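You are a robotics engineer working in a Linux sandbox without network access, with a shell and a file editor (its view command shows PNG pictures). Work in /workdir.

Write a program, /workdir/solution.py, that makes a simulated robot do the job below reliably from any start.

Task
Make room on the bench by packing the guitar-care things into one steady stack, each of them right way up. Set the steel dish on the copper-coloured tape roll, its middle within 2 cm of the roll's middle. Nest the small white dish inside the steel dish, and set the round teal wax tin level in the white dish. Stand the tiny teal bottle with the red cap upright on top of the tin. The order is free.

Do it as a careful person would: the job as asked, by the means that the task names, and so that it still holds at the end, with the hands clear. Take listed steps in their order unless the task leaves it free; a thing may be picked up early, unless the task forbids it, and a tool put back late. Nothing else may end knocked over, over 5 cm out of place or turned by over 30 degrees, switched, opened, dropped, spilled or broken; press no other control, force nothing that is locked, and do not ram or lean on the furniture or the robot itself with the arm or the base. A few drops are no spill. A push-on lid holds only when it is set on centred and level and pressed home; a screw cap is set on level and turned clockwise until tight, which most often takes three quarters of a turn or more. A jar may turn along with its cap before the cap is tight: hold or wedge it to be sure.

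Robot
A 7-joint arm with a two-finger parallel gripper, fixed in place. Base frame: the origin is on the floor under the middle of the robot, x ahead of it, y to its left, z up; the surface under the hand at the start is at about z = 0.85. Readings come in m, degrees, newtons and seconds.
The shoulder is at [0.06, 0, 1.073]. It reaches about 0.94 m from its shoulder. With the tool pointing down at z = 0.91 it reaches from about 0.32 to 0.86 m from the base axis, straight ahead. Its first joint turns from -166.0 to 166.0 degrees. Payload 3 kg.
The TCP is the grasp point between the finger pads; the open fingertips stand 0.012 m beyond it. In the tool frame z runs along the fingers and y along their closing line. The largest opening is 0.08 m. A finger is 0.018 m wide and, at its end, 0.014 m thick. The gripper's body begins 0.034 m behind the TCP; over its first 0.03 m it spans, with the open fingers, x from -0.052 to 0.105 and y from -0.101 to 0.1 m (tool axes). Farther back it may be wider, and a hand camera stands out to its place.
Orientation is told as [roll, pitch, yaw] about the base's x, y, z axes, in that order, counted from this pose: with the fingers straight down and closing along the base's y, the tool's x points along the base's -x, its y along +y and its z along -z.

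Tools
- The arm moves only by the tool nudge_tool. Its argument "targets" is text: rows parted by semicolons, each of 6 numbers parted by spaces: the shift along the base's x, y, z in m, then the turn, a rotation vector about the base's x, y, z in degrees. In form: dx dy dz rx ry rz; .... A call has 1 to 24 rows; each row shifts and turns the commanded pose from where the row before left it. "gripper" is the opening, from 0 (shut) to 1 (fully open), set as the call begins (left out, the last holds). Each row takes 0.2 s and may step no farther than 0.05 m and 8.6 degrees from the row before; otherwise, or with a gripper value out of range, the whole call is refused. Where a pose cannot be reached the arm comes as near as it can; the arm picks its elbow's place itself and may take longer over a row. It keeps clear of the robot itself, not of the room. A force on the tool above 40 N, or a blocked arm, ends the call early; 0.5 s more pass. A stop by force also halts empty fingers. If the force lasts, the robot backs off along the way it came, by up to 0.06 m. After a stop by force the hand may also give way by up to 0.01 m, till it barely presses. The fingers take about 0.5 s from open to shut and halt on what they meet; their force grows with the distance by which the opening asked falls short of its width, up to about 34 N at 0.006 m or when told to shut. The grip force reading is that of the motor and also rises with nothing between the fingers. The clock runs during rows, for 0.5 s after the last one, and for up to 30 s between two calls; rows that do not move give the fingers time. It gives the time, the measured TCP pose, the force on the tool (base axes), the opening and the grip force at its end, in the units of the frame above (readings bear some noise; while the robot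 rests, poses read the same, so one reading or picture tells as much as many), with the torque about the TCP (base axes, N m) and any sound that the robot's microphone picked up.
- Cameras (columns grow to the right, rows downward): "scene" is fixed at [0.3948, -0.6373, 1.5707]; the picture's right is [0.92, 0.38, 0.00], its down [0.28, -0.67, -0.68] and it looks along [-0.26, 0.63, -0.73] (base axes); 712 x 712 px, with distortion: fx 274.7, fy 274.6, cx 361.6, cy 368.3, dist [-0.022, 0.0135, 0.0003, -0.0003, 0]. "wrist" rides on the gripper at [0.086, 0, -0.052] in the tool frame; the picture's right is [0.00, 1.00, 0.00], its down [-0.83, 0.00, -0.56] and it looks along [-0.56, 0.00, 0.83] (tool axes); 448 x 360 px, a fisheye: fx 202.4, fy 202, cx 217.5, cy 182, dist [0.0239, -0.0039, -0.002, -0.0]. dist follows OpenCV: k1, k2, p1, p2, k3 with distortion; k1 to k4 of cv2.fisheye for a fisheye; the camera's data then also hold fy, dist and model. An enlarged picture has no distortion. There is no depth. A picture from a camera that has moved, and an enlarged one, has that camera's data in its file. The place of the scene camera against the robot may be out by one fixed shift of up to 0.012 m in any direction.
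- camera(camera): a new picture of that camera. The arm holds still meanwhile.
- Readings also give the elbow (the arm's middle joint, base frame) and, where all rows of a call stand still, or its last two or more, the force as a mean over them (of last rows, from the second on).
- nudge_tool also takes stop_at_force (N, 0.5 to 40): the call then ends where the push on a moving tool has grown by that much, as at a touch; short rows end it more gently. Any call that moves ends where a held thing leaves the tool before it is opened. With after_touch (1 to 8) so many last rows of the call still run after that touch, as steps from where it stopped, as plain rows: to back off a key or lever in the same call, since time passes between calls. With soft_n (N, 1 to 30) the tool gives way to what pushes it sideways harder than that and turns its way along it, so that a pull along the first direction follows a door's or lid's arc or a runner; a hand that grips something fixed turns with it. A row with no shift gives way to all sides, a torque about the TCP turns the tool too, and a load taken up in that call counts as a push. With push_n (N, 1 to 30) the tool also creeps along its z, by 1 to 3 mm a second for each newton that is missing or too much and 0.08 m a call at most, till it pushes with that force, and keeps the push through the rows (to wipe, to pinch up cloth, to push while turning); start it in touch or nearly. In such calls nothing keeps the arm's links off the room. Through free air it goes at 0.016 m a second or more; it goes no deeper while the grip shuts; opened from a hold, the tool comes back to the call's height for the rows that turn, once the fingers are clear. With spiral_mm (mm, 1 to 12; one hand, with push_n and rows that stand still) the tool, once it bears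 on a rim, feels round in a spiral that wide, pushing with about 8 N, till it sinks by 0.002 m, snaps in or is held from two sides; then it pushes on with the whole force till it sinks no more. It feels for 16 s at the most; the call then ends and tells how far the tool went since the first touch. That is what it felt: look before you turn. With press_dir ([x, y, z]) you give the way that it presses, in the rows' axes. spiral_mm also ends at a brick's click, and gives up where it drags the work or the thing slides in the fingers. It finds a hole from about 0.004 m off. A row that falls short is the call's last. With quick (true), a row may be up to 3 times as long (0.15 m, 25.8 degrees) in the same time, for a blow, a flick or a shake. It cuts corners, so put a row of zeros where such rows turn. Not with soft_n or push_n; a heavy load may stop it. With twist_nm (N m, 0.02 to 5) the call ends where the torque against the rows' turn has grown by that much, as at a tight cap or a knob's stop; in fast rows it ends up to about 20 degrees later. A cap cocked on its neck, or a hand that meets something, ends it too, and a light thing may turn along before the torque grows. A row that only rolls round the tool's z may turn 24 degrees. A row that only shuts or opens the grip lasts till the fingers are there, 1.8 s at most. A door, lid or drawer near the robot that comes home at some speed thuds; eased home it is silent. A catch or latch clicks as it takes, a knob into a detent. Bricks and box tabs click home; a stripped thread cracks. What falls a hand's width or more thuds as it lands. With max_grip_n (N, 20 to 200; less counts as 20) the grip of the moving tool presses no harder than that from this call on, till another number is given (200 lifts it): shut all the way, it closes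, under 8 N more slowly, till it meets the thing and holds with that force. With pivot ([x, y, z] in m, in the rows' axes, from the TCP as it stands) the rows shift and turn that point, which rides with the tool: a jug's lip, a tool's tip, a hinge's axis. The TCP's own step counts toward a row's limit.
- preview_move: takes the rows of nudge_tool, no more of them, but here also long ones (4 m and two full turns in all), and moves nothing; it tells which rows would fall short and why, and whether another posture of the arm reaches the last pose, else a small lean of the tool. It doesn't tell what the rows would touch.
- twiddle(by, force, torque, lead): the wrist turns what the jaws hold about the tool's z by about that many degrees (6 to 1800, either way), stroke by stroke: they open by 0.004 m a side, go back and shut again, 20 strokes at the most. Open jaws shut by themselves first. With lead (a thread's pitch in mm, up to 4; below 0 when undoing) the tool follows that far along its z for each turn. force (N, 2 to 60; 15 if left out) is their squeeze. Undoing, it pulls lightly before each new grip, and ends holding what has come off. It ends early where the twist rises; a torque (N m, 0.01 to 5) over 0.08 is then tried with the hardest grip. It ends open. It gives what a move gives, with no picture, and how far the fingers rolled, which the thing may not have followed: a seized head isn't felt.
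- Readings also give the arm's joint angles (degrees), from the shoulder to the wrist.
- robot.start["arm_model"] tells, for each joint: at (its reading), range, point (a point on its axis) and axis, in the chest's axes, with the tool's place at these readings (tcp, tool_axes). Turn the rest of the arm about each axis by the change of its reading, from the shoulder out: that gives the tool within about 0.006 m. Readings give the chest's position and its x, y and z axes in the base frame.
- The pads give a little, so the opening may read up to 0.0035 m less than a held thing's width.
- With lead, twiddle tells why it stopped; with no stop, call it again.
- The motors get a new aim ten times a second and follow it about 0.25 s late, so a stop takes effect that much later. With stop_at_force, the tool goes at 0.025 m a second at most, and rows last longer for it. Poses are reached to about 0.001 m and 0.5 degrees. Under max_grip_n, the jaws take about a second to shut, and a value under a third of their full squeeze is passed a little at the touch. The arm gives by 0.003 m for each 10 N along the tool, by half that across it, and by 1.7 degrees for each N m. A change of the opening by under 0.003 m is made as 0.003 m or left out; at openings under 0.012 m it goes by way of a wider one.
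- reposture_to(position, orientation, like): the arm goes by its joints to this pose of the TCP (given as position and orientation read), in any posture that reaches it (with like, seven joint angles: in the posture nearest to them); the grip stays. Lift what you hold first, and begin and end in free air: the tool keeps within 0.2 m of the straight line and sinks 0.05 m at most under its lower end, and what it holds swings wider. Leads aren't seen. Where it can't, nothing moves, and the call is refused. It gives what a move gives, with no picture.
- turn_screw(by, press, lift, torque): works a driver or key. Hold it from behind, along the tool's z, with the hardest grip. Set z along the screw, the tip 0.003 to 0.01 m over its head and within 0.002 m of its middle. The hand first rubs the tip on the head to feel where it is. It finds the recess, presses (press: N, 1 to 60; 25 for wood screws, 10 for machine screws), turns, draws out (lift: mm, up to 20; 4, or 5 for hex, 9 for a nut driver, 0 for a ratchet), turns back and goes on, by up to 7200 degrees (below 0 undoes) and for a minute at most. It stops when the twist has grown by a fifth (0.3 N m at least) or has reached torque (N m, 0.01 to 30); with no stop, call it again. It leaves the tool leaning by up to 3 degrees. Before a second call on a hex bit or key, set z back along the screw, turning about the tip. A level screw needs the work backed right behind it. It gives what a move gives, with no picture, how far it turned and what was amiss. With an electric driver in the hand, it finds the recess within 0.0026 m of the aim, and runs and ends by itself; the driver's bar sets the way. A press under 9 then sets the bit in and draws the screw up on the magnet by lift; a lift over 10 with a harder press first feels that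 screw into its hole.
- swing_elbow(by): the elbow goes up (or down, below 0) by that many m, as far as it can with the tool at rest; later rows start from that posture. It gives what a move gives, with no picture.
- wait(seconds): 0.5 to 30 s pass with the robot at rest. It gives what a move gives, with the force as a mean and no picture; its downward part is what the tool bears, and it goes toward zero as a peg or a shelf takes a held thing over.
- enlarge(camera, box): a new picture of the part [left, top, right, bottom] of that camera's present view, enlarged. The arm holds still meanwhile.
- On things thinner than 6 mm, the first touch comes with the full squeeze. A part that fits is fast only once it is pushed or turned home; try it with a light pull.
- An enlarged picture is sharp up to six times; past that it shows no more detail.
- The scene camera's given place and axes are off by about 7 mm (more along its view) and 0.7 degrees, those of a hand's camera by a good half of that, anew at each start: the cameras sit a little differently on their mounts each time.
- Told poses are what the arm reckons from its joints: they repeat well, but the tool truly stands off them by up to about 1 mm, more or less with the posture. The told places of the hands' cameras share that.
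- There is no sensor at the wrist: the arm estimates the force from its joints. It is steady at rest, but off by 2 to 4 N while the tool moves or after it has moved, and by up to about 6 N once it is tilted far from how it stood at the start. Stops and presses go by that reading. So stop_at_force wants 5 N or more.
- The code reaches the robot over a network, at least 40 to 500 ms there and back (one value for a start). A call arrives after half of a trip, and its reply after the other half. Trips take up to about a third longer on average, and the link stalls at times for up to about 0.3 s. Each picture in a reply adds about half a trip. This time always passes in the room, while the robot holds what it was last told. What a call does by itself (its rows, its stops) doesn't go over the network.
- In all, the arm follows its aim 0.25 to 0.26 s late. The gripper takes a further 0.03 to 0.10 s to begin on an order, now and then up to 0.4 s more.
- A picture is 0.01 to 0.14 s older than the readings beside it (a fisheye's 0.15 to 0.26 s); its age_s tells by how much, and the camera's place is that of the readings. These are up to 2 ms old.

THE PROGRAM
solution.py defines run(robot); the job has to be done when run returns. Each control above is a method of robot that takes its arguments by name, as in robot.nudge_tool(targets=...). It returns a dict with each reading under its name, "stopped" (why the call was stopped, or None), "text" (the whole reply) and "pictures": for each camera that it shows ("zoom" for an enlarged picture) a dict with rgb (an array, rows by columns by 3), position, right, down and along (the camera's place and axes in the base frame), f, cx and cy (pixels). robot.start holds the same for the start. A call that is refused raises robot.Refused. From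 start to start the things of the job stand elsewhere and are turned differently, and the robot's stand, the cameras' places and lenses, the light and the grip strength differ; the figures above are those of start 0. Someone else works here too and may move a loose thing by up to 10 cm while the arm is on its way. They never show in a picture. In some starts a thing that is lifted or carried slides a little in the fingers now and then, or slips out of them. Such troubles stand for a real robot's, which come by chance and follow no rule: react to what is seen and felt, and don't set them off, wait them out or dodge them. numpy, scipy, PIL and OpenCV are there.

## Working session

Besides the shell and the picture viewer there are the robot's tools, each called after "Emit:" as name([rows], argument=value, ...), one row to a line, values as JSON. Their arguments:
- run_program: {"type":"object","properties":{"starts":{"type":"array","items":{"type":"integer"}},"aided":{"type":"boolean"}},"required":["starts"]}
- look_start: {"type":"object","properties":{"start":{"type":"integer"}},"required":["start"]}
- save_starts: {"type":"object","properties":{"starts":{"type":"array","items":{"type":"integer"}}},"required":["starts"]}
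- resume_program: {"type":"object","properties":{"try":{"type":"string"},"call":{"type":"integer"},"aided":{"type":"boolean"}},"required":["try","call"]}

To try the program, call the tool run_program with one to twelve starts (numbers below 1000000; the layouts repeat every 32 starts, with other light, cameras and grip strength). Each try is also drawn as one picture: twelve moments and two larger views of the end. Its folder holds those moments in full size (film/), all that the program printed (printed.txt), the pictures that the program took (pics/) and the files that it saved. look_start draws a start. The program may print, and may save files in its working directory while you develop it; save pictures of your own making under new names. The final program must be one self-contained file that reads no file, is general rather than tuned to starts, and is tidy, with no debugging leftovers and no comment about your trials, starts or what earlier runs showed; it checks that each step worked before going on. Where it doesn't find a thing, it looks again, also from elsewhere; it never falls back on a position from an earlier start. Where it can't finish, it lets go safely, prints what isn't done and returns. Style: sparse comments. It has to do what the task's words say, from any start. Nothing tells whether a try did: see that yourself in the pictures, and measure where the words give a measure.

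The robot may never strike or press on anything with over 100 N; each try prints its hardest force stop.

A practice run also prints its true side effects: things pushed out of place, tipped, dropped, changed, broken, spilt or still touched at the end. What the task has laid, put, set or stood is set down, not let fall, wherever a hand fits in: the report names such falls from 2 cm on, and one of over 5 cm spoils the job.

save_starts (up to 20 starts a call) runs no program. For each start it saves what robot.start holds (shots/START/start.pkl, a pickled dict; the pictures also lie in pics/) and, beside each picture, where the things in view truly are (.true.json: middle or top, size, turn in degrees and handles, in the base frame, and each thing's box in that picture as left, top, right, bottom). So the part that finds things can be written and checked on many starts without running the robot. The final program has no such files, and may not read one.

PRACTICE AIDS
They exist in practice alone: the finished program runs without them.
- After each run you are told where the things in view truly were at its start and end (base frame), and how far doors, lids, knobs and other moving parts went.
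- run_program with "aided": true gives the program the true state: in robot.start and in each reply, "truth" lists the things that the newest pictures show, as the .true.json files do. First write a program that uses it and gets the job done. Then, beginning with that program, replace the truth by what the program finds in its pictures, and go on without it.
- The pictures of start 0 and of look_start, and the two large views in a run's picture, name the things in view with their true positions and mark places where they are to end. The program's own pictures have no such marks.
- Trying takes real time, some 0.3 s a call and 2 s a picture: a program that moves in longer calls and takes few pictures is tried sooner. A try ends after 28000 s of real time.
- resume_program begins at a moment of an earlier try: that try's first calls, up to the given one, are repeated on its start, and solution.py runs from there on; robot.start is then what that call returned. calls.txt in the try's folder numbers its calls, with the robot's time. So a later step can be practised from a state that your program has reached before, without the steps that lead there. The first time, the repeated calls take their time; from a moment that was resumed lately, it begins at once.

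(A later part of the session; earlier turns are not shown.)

Emit:
run_program(starts=[100,101,102,103,104,105,106,107,108,109,110,111], aided=false)

```text
start 100: the program ran to its end; ended at 249 s after 148 calls; force stops 0; side effects: none; picture: runs/023_start100/film.png
truly, at the start (base frame, m): steel parts dish middle [0.361, 0.272, 0.865], turned 135.0 degrees; roll of copper tape middle [0.411, 0.138, 0.862], turned -45.0 degrees; small oil dish middle [0.274, 0.421, 0.864], turned 170.0 degrees; wax tin middle [0.151, 0.438, 0.865], turned 88.0 degrees; small oil bottle middle [0.514, 0.644, 0.878], turned -45.0 degrees; yellow duster middle [0.016, 0.608, 0.851], its own corners [[-0.175, 0.61, 0.851], [0.007, 0.423, 0.851], [0.198, 0.604, 0.851], [0.016, 0.791, 0.851]], 100% lying open; stained rag middle [0.376, 0.582, 0.88], its own corners [[0.299, 0.635, 0.854], [0.397, 0.49, 0.855], [0.455, 0.535, 0.857], [0.369, 0.661, 0.853]], 71% lying open; low e tuning key middle [0.269, 0.71, 0.884], turned to 0.0 degrees (shut 0.0, open 360.0); a string tuning key middle [0.246, 0.738, 0.884], turned to 0.0 degrees (shut 0.0, open 360.0)
truly, at the end (base frame, m): steel parts dish middle [0.411, 0.137, 0.88], turned 124.0 degrees; roll of copper tape middle [0.411, 0.138, 0.862], turned -45.0 degrees; small oil dish middle [0.412, 0.137, 0.893], turned 121.0 degrees; wax tin middle [0.412, 0.137, 0.9], turned 18.0 degrees; small oil bottle middle [0.412, 0.138, 0.938], turned -153.0 degrees
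truly, parts that move: low e tuning key turns from 0 (shut) to 360 (open) degrees: 0 at the start, 0 to 0 on the way, 0 at the end; a string tuning key turns from 0 (shut) to 360 (open) degrees: 0 at the start, 0 to 0 on the way, 0 at the end; d string tuning key turns from 0 (shut) to 360 (open) degrees: 0 at the start, 0 to 0 on the way, 0 at the end; high e tuning key turns from 0 (shut) to 360 (open) degrees: -0 at the start, -0 to -0 on the way, -0 at the end; b string tuning key turns from 0 (shut) to 360 (open) degrees: -0 at the start, -0 to -0 on the way, -0 at the end; rotary tool switch slides from 0 (shut) to 8 (open) mm: 0 at the start, 0 to 0 on the way, 0 at the end; fan rotor turns from 0 (shut) to 360 (open) degrees: -0 at the start, -0 to -0 on the way, -0 at the end; fan head turns from -20 (shut) to 20 (open) degrees: 0 at the start, 0 to 0 on the way, 0 at the end
The stack is complete.

start 101: the program ran to its end; ended at 253 s after 152 calls; force stops 0; side effects: none; picture: runs/023_start101/film.png
truly, at the start (base frame, m): steel parts dish middle [0.339, 0.481, 0.865], turned 49.0 degrees; roll of copper tape middle [0.578, 0.433, 0.862], turned -100.0 degrees; small oil dish middle [0.382, 0.338, 0.864], turned -158.0 degrees; wax tin middle [0.272, 0.344, 0.865], turned 104.0 degrees; small oil bottle middle [0.208, 0.819, 0.878], turned 0.0 degrees
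truly, at the end (base frame, m): steel parts dish middle [0.578, 0.433, 0.88], turned 30.0 degrees; roll of copper tape middle [0.578, 0.433, 0.862], turned -100.0 degrees; small oil dish middle [0.578, 0.433, 0.893], turned -48.0 degrees; wax tin middle [0.578, 0.433, 0.9], turned 104.0 degrees; small oil bottle middle [0.578, 0.433, 0.938], turned -135.0 degrees
truly, parts that move: pickup selector lever turns from -30 (shut) to 30 (open) degrees: 0 at the start, 0 to 0 on the way, 0 at the end; bass knob turns from 0 (shut) to 300 (open) degrees: 0 at the start, 0 to 0 on the way, 0 at the end; treble knob turns from 0 (shut) to 300 (open) degrees: 0 at the start, 0 to 0 on the way, 0 at the end; level knob turns from 0 (shut) to 300 (open) degrees: 0 at the start, 0 to 0 on the way, 0 at the end; felt polishing wheel turns from 0 (shut) to 360 (open) degrees: -0 at the start, -0 to -0 on the way, -0 at the end; low e tuning key turns from 0 (shut) to 360 (open) degrees: 0 at the start, 0 to 0 on the way, 0 at the end; a string tuning key turns from 0 (shut) to 360 (open) degrees: 0 at the start, 0 to 0 on the way, 0 at the end; fan rotor turns from 0 (shut) to 360 (open) degrees: -0 at the start, -0 to -0 on the way, -0 at the end
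The stack is complete.

start 102: the program ran to its end; ended at 321 s after 187 calls; force stops 0; side effects: none; picture: runs/023_start102/film.png
truly, at the start (base frame, m): steel parts dish middle [0.378, 0.509, 0.865], turned 86.0 degrees; roll of copper tape middle [0.667, 0.413, 0.862], turned 47.0 degrees; small oil dish middle [0.237, 0.354, 0.864], turned 0.0 degrees; wax tin middle [0.073, 0.438, 0.865], turned 19.0 degrees; small oil bottle middle [0.208, 0.819, 0.878], turned 0.0 degrees; yellow duster middle [-0.118, 0.442, 0.851], its own corners [[-0.255, 0.308, 0.851], [0.005, 0.304, 0.851], [0.012, 0.567, 0.851], [-0.248, 0.571, 0.851]], 100% lying open; stained rag middle [0.154, 0.678, 0.88], its own corners [[0.062, 0.661, 0.854], [0.234, 0.627, 0.855], [0.243, 0.7, 0.857], [0.094, 0.728, 0.853]], 71% lying open; low e tuning key middle [-0.012, 0.692, 0.884], turned to 0.0 degrees (shut 0.0, open 360.0); a string tuning key middle [-0.048, 0.696, 0.884], turned to 0.0 degrees (shut 0.0, open 360.0); d string tuning key middle [-0.084, 0.699, 0.884], turned to 0.0 degrees (shut 0.0, open 360.0)
truly, at the end (base frame, m): steel parts dish middle [0.735, 0.381, 0.88], turned 54.0 degrees; roll of copper tape middle [0.735, 0.38, 0.862], turned 48.0 degrees; small oil dish middle [0.734, 0.38, 0.893], turned -10.0 degrees; wax tin middle [0.734, 0.38, 0.9], turned -41.0 degrees; small oil bottle middle [0.735, 0.38, 0.938], turned -145.0 degrees
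truly, parts that move: low e tuning key turns from 0 (shut) to 360 (open) degrees: 0 at the start, 0 to 0 on the way, 0 at the end; a string tuning key turns from 0 (shut) to 360 (open) degrees: 0 at the start, 0 to 0 on the way, 0 at the end; d string tuning key turns from 0 (shut) to 360 (open) degrees: 0 at the start, 0 to 0 on the way, 0 at the end; felt polishing wheel turns from 0 (shut) to 360 (open) degrees: -0 at the start, -0 to -0 on the way, -0 at the end; b string tuning key turns from 0 (shut) to 360 (open) degrees: -0 at the start, -0 to -0 on the way, -0 at the end; fan rotor turns from 0 (shut) to 360 (open) degrees: -0 at the start, -0 to -0 on the way, -0 at the end; fan head turns from -20 (shut) to 20 (open) degrees: 0 at the start, 0 to 0 on the way, 0 at the end; rotary tool switch slides from 0 (shut) to 8 (open) mm: 0 at the start, 0 to 0 on the way, 0 at the end
Setback: the tape roll is no longer where it was
Setback: stopped in row 9: the held thing left the tool; the commanded pose is now the measured one
The stack is complete.

start 103: the program ran to its end; ended at 268 s after 148 calls; force stops 0; side effects: none; picture: runs/023_start103/film.png
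truly, at the start (base frame, m): steel parts dish middle [0.315, 0.245, 0.865], turned -134.0 degrees; roll of copper tape middle [0.541, 0.004, 0.862], turned 173.0 degrees; small oil dish middle [0.168, 0.442, 0.864], turned 104.0 degrees; wax tin middle [0.046, 0.474, 0.865], turned 135.0 degrees; small oil bottle middle [0.443, 0.715, 0.878], turned -45.0 degrees; truss rod wrench middle [0.419, 0.552, 0.858], turned -45.0 degrees; stained rag middle [0.305, 0.653, 0.88], its own corners [[0.229, 0.706, 0.854], [0.326, 0.561, 0.855], [0.384, 0.606, 0.857], [0.299, 0.732, 0.853]], 71% lying open; grey ruled work mat middle [0.555, 0.484, 0.854], turned -45.0 degrees
truly, at the end (base frame, m): steel parts dish middle [0.54, 0.004, 0.88], turned 165.0 degrees; roll of copper tape middle [0.541, 0.004, 0.862], turned 173.0 degrees; small oil dish middle [0.542, 0.004, 0.893], turned -155.0 degrees; wax tin middle [0.543, 0.004, 0.9], turned -125.0 degrees; small oil bottle middle [0.543, 0.004, 0.938], turned -176.0 degrees; white plug adapter middle [0.672, -0.035, 0.875], turned -45.0 degrees; low e string end middle [0.717, 0.257, 0.905]; a string end middle [0.72, 0.257, 0.905]; d string end middle [0.721, 0.258, 0.906]; g string end middle [0.73, 0.256, 0.907]; b string end middle [0.732, 0.256, 0.907]; cross screwdriver middle [0.822, 0.008, 0.865], turned -43.0 degrees
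truly, parts that move: felt polishing wheel turns from 0 (shut) to 360 (open) degrees: -0 at the start, -0 to -0 on the way, -0 at the end; low e tuning key turns from 0 (shut) to 360 (open) degrees: 0 at the start, 0 to 0 on the way, 0 at the end; a string tuning key turns from 0 (shut) to 360 (open) degrees: 0 at the start, 0 to 0 on the way, 0 at the end; d string tuning key turns from 0 (shut) to 360 (open) degrees: 0 at the start, 0 to 0 on the way, 0 at the end; rotary tool switch slides from 0 (shut) to 8 (open) mm: 0 at the start, 0 to 0 on the way, 0 at the end; fan rotor turns from 0 (shut) to 360 (open) degrees: -0 at the start, -0 to -0 on the way, -0 at the end; fan head turns from -20 (shut) to 20 (open) degrees: 0 at the start, 0 to 0 on the way, 0 at the end
The stack is complete.

start 104: the program ran to its end; ended at 247 s after 146 calls; force stops 0; side effects: none; picture: runs/023_start104/film.png
truly, at the start (base frame, m): steel parts dish middle [0.359, -0.123, 0.865], turned 56.0 degrees; roll of copper tape middle [0.505, -0.08, 0.862], turned -132.0 degrees; small oil dish middle [0.503, 0.178, 0.864], turned 95.0 degrees; wax tin middle [0.357, 0.158, 0.865], turned 60.0 degrees; small oil bottle middle [0.819, 0.142, 0.878], turned -90.0 degrees; white plug adapter middle [0.45, -0.55, 0.875], turned -90.0 degrees
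truly, at the end (base frame, m): steel parts dish middle [0.506, -0.08, 0.88], turned 86.0 degrees; roll of copper tape middle [0.505, -0.08, 0.862], turned -132.0 degrees; small oil dish middle [0.504, -0.081, 0.893], turned 65.0 degrees; wax tin middle [0.504, -0.081, 0.9], turned 20.0 degrees; small oil bottle middle [0.504, -0.081, 0.938], turned 176.0 degrees; truss rod wrench middle [0.686, 0.044, 0.858], turned -90.0 degrees; grey ruled work mat middle [0.735, -0.1, 0.854], turned -90.0 degrees; electric guitar middle [0.752, -0.009, 0.885], turned -90.0 degrees; stained rag middle [0.678, 0.196, 0.88], its own corners [[0.661, 0.288, 0.854], [0.627, 0.116, 0.855], [0.7, 0.107, 0.857], [0.728, 0.256, 0.853]], 71% lying open; maple offcut middle [0.688, 0.204, 0.88], turned -100.0 degrees
truly, parts that move: felt polishing wheel turns from 0 (shut) to 360 (open) degrees: -0 at the start, -0 to -0 on the way, -0 at the end; low e tuning key turns from 0 (shut) to 360 (open) degrees: 0 at the start, 0 to 0 on the way, 0 at the end; a string tuning key turns from 0 (shut) to 360 (open) degrees: 0 at the start, 0 to 0 on the way, 0 at the end; d string tuning key turns from 0 (shut) to 360 (open) degrees: 0 at the start, 0 to 0 on the way, 0 at the end; fan rotor turns from 0 (shut) to 360 (open) degrees: -0 at the start, -0 to -0 on the way, -0 at the end; fan head turns from -20 (shut) to 20 (open) degrees: 0 at the start, 0 to 0 on the way, 0 at the end; rotary tool switch slides from 0 (shut) to 8 (open) mm: 0 at the start, 0 to 0 on the way, 0 at the end
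The stack is complete.

start 105: the program ran to its end; ended at 318 s after 175 calls; force stops 0; side effects: none; picture: runs/023_start105/film.png
truly, at the start (base frame, m): steel parts dish middle [0.432, 0.386, 0.865], turned 103.0 degrees; roll of copper tape middle [0.712, 0.425, 0.862], turned -83.0 degrees; small oil dish middle [0.164, 0.357, 0.864], turned -60.0 degrees; wax tin middle [0.247, 0.334, 0.865], turned -177.0 degrees; small oil bottle middle [0.108, 0.819, 0.878], turned 0.0 degrees
truly, at the end (base frame, m): steel parts dish middle [0.712, 0.425, 0.88], turned 107.0 degrees; roll of copper tape middle [0.712, 0.425, 0.862], turned -83.0 degrees; small oil dish middle [0.711, 0.425, 0.893], turned -102.0 degrees; wax tin middle [0.711, 0.425, 0.9], turned 153.0 degrees; small oil bottle middle [0.712, 0.424, 0.938], turned -147.0 degrees
truly, parts that move: felt polishing wheel turns from 0 (shut) to 360 (open) degrees: -0 at the start, -0 to -0 on the way, -0 at the end; bass knob turns from 0 (shut) to 300 (open) degrees: 0 at the start, 0 to 0 on the way, 0 at the end; pickup selector lever turns from -30 (shut) to 30 (open) degrees: 0 at the start, 0 to 0 on the way, 0 at the end; level knob turns from 0 (shut) to 300 (open) degrees: 0 at the start, 0 to 0 on the way, 0 at the end; treble knob turns from 0 (shut) to 300 (open) degrees: 0 at the start, 0 to 0 on the way, 0 at the end; low e tuning key turns from 0 (shut) to 360 (open) degrees: 0 at the start, 0 to 0 on the way, 0 at the end; a string tuning key turns from 0 (shut) to 360 (open) degrees: 0 at the start, 0 to 0 on the way, 0 at the end; fan rotor turns from 0 (shut) to 360 (open) degrees: -0 at the start, -0 to -0 on the way, -0 at the end
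Setback: stopped in row 7: the held thing left the tool; the commanded pose is now the measured one
The stack is complete.

start 106: the program ran to its end; ended at 331 s after 211 calls; force stops 0; side effects: none; picture: runs/023_start106/film.png
truly, at the start (base frame, m): steel parts dish middle [0.42, 0.023, 0.865], turned -33.0 degrees; roll of copper tape middle [0.542, -0.072, 0.862], turned 100.0 degrees; small oil dish middle [0.376, 0.27, 0.864], turned 142.0 degrees; wax tin middle [0.328, 0.165, 0.865], turned -6.0 degrees; small oil bottle middle [0.479, 0.609, 0.878], turned -45.0 degrees; stained rag middle [0.34, 0.547, 0.88], its own corners [[0.264, 0.6, 0.854], [0.361, 0.455, 0.855], [0.419, 0.5, 0.857], [0.334, 0.625, 0.853]], 71% lying open; yellow duster middle [-0.019, 0.573, 0.851], its own corners [[-0.21, 0.575, 0.851], [-0.029, 0.388, 0.851], [0.162, 0.569, 0.851], [-0.019, 0.755, 0.851]], 100% lying open; low e tuning key middle [0.233, 0.675, 0.884], turned to 0.0 degrees (shut 0.0, open 360.0); truss rod wrench middle [0.454, 0.446, 0.858], turned -45.0 degrees; a string tuning key middle [0.21, 0.703, 0.884], turned to 0.0 degrees (shut 0.0, open 360.0); neck rest middle [0.423, 0.567, 0.877], turned -45.0 degrees; d string tuning key middle [0.188, 0.731, 0.884], turned to 0.0 degrees (shut 0.0, open 360.0)
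truly, at the end (base frame, m): steel parts dish middle [0.606, -0.14, 0.88], turned -20.0 degrees; roll of copper tape middle [0.606, -0.139, 0.862], turned 100.0 degrees; small oil dish middle [0.606, -0.14, 0.893], turned 92.0 degrees; wax tin middle [0.605, -0.14, 0.9], turned -55.0 degrees; small oil bottle middle [0.605, -0.14, 0.938], turned -9.0 degrees; white plug adapter middle [0.707, -0.141, 0.875], turned -45.0 degrees; cross screwdriver middle [0.857, -0.098, 0.865], turned -43.0 degrees; low e string end middle [0.753, 0.151, 0.905]; a string end middle [0.755, 0.151, 0.905]; d string end middle [0.757, 0.152, 0.906]; g string end middle [0.765, 0.15, 0.907]; b string end middle [0.768, 0.15, 0.907]
truly, parts that move: low e tuning key turns from 0 (shut) to 360 (open) degrees: 0 at the start, 0 to 0 on the way, 0 at the end; a string tuning key turns from 0 (shut) to 360 (open) degrees: 0 at the start, 0 to 0 on the way, 0 at the end; d string tuning key turns from 0 (shut) to 360 (open) degrees: 0 at the start, 0 to 0 on the way, 0 at the end; felt polishing wheel turns from 0 (shut) to 360 (open) degrees: -0 at the start, -0 to -0 on the way, -0 at the end; rotary tool switch slides from 0 (shut) to 8 (open) mm: 0 at the start, 0 to 0 on the way, 0 at the end; fan rotor turns from 0 (shut) to 360 (open) degrees: -0 at the start, -0 to -0 on the way, -0 at the end; fan head turns from -20 (shut) to 20 (open) degrees: 0 at the start, 0 to 0 on the way, 0 at the end; pickup selector lever turns from -30 (shut) to 30 (open) degrees: 0 at the start, 0 to 0 on the way, 0 at the end
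Setback: the tape roll is no longer where it was
Setback: stopped in row 5: the held thing left the tool; the commanded pose is now the measured one
Setback: stopped in row 15: the held thing left the tool; the commanded pose is now the measured one
The stack is complete.

start 107: the program ran to its end; ended at 271 s after 173 calls; force stops 0; side effects: none; picture: runs/023_start107/film.png
truly, at the start (base frame, m): steel parts dish middle [0.474, 0.108, 0.865], turned -13.0 degrees; roll of copper tape middle [0.58, -0.02, 0.862], turned 18.0 degrees; small oil dish middle [0.242, 0.306, 0.864], turned 139.0 degrees; wax tin middle [0.353, 0.367, 0.865], turned -173.0 degrees; small oil bottle middle [0.478, 0.68, 0.878], turned -45.0 degrees; stained rag middle [0.34, 0.618, 0.88], its own corners [[0.264, 0.671, 0.854], [0.361, 0.525, 0.855], [0.419, 0.571, 0.857], [0.334, 0.696, 0.853]], 71% lying open; yellow duster middle [-0.019, 0.643, 0.851], its own corners [[-0.21, 0.645, 0.851], [-0.029, 0.459, 0.851], [0.162, 0.64, 0.851], [-0.02, 0.826, 0.851]], 100% lying open; truss rod wrench middle [0.454, 0.516, 0.858], turned -45.0 degrees; low e tuning key middle [0.233, 0.745, 0.884], turned to 0.0 degrees (shut 0.0, open 360.0); neck rest middle [0.423, 0.638, 0.877], turned -45.0 degrees; a string tuning key middle [0.21, 0.773, 0.884], turned to 0.0 degrees (shut 0.0, open 360.0)
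truly, at the end (base frame, m): steel parts dish middle [0.58, -0.02, 0.88], turned -52.0 degrees; roll of copper tape middle [0.58, -0.02, 0.862], turned 18.0 degrees; small oil dish middle [0.581, -0.02, 0.893], turned 72.0 degrees; wax tin middle [0.581, -0.02, 0.9], turned 137.0 degrees; small oil bottle middle [0.582, -0.019, 0.938], turned -176.0 degrees; white plug adapter middle [0.707, -0.07, 0.875], turned -45.0 degrees; low e string end middle [0.753, 0.222, 0.905]; a string end middle [0.755, 0.222, 0.905]; d string end middle [0.757, 0.223, 0.906]; g string end middle [0.765, 0.221, 0.907]; b string end middle [0.768, 0.221, 0.907]; cross screwdriver middle [0.857, -0.027, 0.865], turned -43.0 degrees
truly, parts that move: low e tuning key turns from 0 (shut) to 360 (open) degrees: 0 at the start, 0 to 0 on the way, 0 at the end; a string tuning key turns from 0 (shut) to 360 (open) degrees: 0 at the start, 0 to 0 on the way, 0 at the end; felt polishing wheel turns from 0 (shut) to 360 (open) degrees: -0 at the start, -0 to -0 on the way, -0 at the end; rotary tool switch slides from 0 (shut) to 8 (open) mm: 0 at the start, 0 to 0 on the way, 0 at the end; fan rotor turns from 0 (shut) to 360 (open) degrees: -0 at the start, -0 to -0 on the way, -0 at the end; fan head turns from -20 (shut) to 20 (open) degrees: 0 at the start, 0 to 0 on the way, 0 at the end
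Setback: stopped in row 4: the held thing left the tool; the commanded pose is now the measured one
The stack is complete.

start 108: the program ran to its end; ended at 333 s after 200 calls; force stops 0; side effects: none; picture: runs/023_start108/film.png
truly, at the start (base frame, m): steel parts dish middle [0.369, 0.225, 0.865], turned 152.0 degrees; roll of copper tape middle [0.536, 0.061, 0.862], turned -73.0 degrees; small oil dish middle [0.273, 0.365, 0.864], turned 67.0 degrees; wax tin middle [0.134, 0.52, 0.865], turned -48.0 degrees; small oil bottle middle [0.478, 0.68, 0.878], turned -45.0 degrees; yellow duster middle [-0.019, 0.643, 0.851], its own corners [[-0.21, 0.645, 0.851], [-0.029, 0.459, 0.851], [0.162, 0.64, 0.851], [-0.02, 0.826, 0.851]], 100% lying open
truly, at the end (base frame, m): steel parts dish middle [0.536, 0.061, 0.88], turned 112.0 degrees; roll of copper tape middle [0.536, 0.061, 0.862], turned -73.0 degrees; small oil dish middle [0.536, 0.061, 0.893], turned 12.0 degrees; wax tin middle [0.536, 0.061, 0.9], turned -123.0 degrees; small oil bottle middle [0.536, 0.061, 0.938], turned -171.0 degrees; white plug adapter middle [0.707, -0.07, 0.875], turned -45.0 degrees; low e string end middle [0.753, 0.222, 0.905]; a string end middle [0.755, 0.222, 0.905]; d string end middle [0.757, 0.223, 0.906]; g string end middle [0.765, 0.221, 0.907]; b string end middle [0.768, 0.221, 0.907]
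truly, parts that move: low e tuning key turns from 0 (shut) to 360 (open) degrees: 0 at the start, 0 to 0 on the way, 0 at the end; a string tuning key turns from 0 (shut) to 360 (open) degrees: 0 at the start, 0 to 0 on the way, 0 at the end; d string tuning key turns from 0 (shut) to 360 (open) degrees: 0 at the start, 0 to 0 on the way, 0 at the end; fan rotor turns from 0 (shut) to 360 (open) degrees: -0 at the start, -0 to -0 on the way, -0 at the end; fan head turns from -20 (shut) to 20 (open) degrees: 0 at the start, 0 to 0 on the way, 0 at the end; high e tuning key turns from 0 (shut) to 360 (open) degrees: -0 at the start, -0 to -0 on the way, -0 at the end; b string tuning key turns from 0 (shut) to 360 (open) degrees: -0 at the start, -0 to -0 on the way, -0 at the end; rotary tool switch slides from 0 (shut) to 8 (open) mm: 0 at the start, 0 to 0 on the way, 0 at the end
Setback: stopped in row 5: the held thing left the tool; the commanded pose is now the measured one
Setback: stopped in row 8: the held thing left the tool; the commanded pose is now the measured one
The stack is complete.

start 109: the program ran to its end; ended at 244 s after 162 calls; force stops 0; side effects: none; picture: runs/023_start109/film.png
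truly, at the start (base frame, m): steel parts dish middle [0.374, 0.304, 0.865], turned -173.0 degrees; roll of copper tape middle [0.632, 0.383, 0.862], turned -12.0 degrees; small oil dish middle [0.091, 0.37, 0.864], turned 64.0 degrees; wax tin middle [0.224, 0.42, 0.865], turned -60.0 degrees; small oil bottle middle [0.158, 0.769, 0.878], turned 0.0 degrees; truss rod wrench middle [0.256, 0.636, 0.858], turned 0.0 degrees; stained rag middle [0.104, 0.628, 0.88], its own corners [[0.012, 0.611, 0.854], [0.184, 0.577, 0.855], [0.193, 0.65, 0.857], [0.044, 0.678, 0.853]], 71% lying open; grey ruled work mat middle [0.4, 0.685, 0.854], turned 0.0 degrees; neck screw middle [0.157, 0.68, 0.858], turned 31.0 degrees; felt polishing wheel middle [0.215, 0.717, 0.867], turned to -0.0 degrees (shut 0.0, open 360.0); neck rest middle [0.148, 0.7, 0.877], turned 0.0 degrees
truly, at the end (base frame, m): steel parts dish middle [0.694, 0.37, 0.88], turned -144.0 degrees; roll of copper tape middle [0.694, 0.37, 0.862], turned -13.0 degrees; small oil dish middle [0.693, 0.369, 0.893], turned 4.0 degrees; wax tin middle [0.693, 0.369, 0.9], turned -99.0 degrees; small oil bottle middle [0.694, 0.37, 0.938], turned -145.0 degrees
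truly, parts that move: felt polishing wheel turns from 0 (shut) to 360 (open) degrees: -0 at the start, -0 to -0 on the way, -0 at the end; pickup selector lever turns from -30 (shut) to 30 (open) degrees: 0 at the start, 0 to 0 on the way, 0 at the end; level knob turns from 0 (shut) to 300 (open) degrees: 0 at the start, 0 to 0 on the way, 0 at the end; treble knob turns from 0 (shut) to 300 (open) degrees: 0 at the start, 0 to 0 on the way, 0 at the end; bass knob turns from 0 (shut) to 300 (open) degrees: 0 at the start, 0 to 0 on the way, 0 at the end; low e tuning key turns from 0 (shut) to 360 (open) degrees: 0 at the start, 0 to 0 on the way, 0 at the end; a string tuning key turns from 0 (shut) to 360 (open) degrees: 0 at the start, 0 to 0 on the way, 0 at the end; d string tuning key turns from 0 (shut) to 360 (open) degrees: 0 at the start, 0 to 0 on the way, 0 at the end
Setback: the tape roll is no longer where it was
The stack is complete.

start 110: the program ran to its end; ended at 240 s after 150 calls; force stops 0; side effects: none; picture: runs/023_start110/film.png
truly, at the start (base frame, m): steel parts dish middle [0.356, 0.291, 0.865], turned 141.0 degrees; roll of copper tape middle [0.53, 0.029, 0.862], turned 82.0 degrees; small oil dish middle [0.049, 0.475, 0.864], turned 128.0 degrees; wax tin middle [0.167, 0.52, 0.865], turned 70.0 degrees; small oil bottle middle [0.408, 0.68, 0.878], turned -45.0 degrees; stained rag middle [0.27, 0.618, 0.88], its own corners [[0.193, 0.671, 0.854], [0.29, 0.525, 0.855], [0.348, 0.571, 0.857], [0.263, 0.696, 0.853]], 71% lying open; truss rod wrench middle [0.383, 0.516, 0.858], turned -45.0 degrees; neck rest middle [0.352, 0.638, 0.877], turned -45.0 degrees; low e tuning key middle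 [0.162, 0.745, 0.884], turned to 0.0 degrees (shut 0.0, open 360.0); black bench mat middle [0.317, 0.719, 0.851], turned -45.0 degrees; grey ruled work mat middle [0.52, 0.449, 0.854], turned -45.0 degrees; cordless rotary tool middle [0.451, 0.675, 0.881], turned 151.0 degrees; white wire offcut middle [0.504, 0.585, 0.865]; rotary tool switch middle [0.46, 0.692, 0.903], slid to 0.0 (shut 0.0, open 0.008); long blue microfibre cloth middle [0.483, 0.634, 0.869]; black key case middle [0.514, 0.579, 0.859], turned -37.0 degrees
truly, at the end (base frame, m): steel parts dish middle [0.53, 0.029, 0.88], turned 101.0 degrees; roll of copper tape middle [0.53, 0.029, 0.862], turned 82.0 degrees; small oil dish middle [0.53, 0.03, 0.893], turned 42.0 degrees; wax tin middle [0.53, 0.03, 0.9], turned -10.0 degrees; small oil bottle middle [0.53, 0.031, 0.938], turned -174.0 degrees; white plug adapter middle [0.636, -0.07, 0.875], turned -45.0 degrees; low e string end middle [0.682, 0.222, 0.905]; a string end middle [0.684, 0.222, 0.905]; d string end middle [0.686, 0.223, 0.906]; g string end middle [0.694, 0.221, 0.907]; b string end middle [0.697, 0.221, 0.907]; cross screwdriver middle [0.786, -0.027, 0.865], turned -43.0 degrees; electric guitar middle [0.467, 0.525, 0.885], turned -45.0 degrees
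truly, parts that move: low e tuning key turns from 0 (shut) to 360 (open) degrees: 0 at the start, 0 to 0 on the way, 0 at the end; rotary tool switch slides from 0 (shut) to 8 (open) mm: 0 at the start, 0 to 0 on the way, 0 at the end; pickup selector lever turns from -30 (shut) to 30 (open) degrees: 0 at the start, 0 to 0 on the way, 0 at the end; a string tuning key turns from 0 (shut) to 360 (open) degrees: 0 at the start, 0 to 0 on the way, 0 at the end; d string tuning key turns from 0 (shut) to 360 (open) degrees: 0 at the start, 0 to 0 on the way, 0 at the end; b string tuning key turns from 0 (shut) to 360 (open) degrees: -0 at the start, -0 to -0 on the way, -0 at the end; g string tuning key turns from 0 (shut) to 360 (open) degrees: -0 at the start, -0 to -0 on the way, -0 at the end; fan rotor turns from 0 (shut) to 360 (open) degrees: -0 at the start, -0 to -0 on the way, -0 at the end
The stack is complete.

start 111: the program ran to its end; ended at 228 s after 152 calls; force stops 0; side effects: none; picture: runs/023_start111/film.png
truly, at the start (base frame, m): steel parts dish middle [0.27, 0.451, 0.865], turned -117.0 degrees; roll of copper tape middle [0.604, 0.421, 0.862], turned -138.0 degrees; small oil dish middle [0.006, 0.53, 0.864], turned 156.0 degrees; wax tin middle [0.07, 0.413, 0.865], turned -25.0 degrees; small oil bottle middle [0.058, 0.869, 0.878], turned 0.0 degrees; truss rod wrench middle [0.156, 0.736, 0.858], turned 0.0 degrees; grey ruled work mat middle [0.3, 0.785, 0.854], turned 0.0 degrees; stained rag middle [0.004, 0.728, 0.88], its own corners [[-0.088, 0.711, 0.854], [0.084, 0.677, 0.855], [0.093, 0.75, 0.857], [-0.056, 0.778, 0.853]], 71% lying open
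truly, at the end (base frame, m): steel parts dish middle [0.605, 0.422, 0.88], turned -138.0 degrees; roll of copper tape middle [0.604, 0.421, 0.862], turned -138.0 degrees; small oil dish middle [0.605, 0.421, 0.893], turned 95.0 degrees; wax tin middle [0.605, 0.421, 0.9], turned -65.0 degrees; small oil bottle middle [0.605, 0.421, 0.938], turned -134.0 degrees; white plug adapter middle [0.75, 0.5, 0.875], turned 0.0 degrees
truly, parts that move: low e tuning key turns from 0 (shut) to 360 (open) degrees: 0 at the start, 0 to 0 on the way, 0 at the end; a string tuning key turns from 0 (shut) to 360 (open) degrees: 0 at the start, 0 to 0 on the way, 0 at the end; d string tuning key turns from 0 (shut) to 360 (open) degrees: 0 at the start, 0 to 0 on the way, 0 at the end; high e tuning key turns from 0 (shut) to 360 (open) degrees: -0 at the start, -0 to -0 on the way, -0 at the end; fan rotor turns from 0 (shut) to 360 (open) degrees: -0 at the start, -0 to -0 on the way, -0 at the end; rotary tool switch slides from 0 (shut) to 8 (open) mm: 0 at the start, 0 to 0 on the way, 0 at the end; fan head turns from -20 (shut) to 20 (open) degrees: 0 at the start, 0 to 0 on the way, 0 at the end
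The stack is complete.
```

```bash
cd /workdir && ls -la solution.py && wc -l solution.py && ls runs | tail -15 && ls runs/023_start106
```

```text
-rw-r--r-- 1 agent agent 59205 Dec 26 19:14 solution.py
1269 solution.py
022_start77
022_start78
022_start82
023_start100
023_start101
023_start102
023_start103
023_start104
023_start105
023_start106
023_start107
023_start108
023_start109
023_start110
023_start111
calls.txt
film
film.png
pics
printed.txt
solution.py
```

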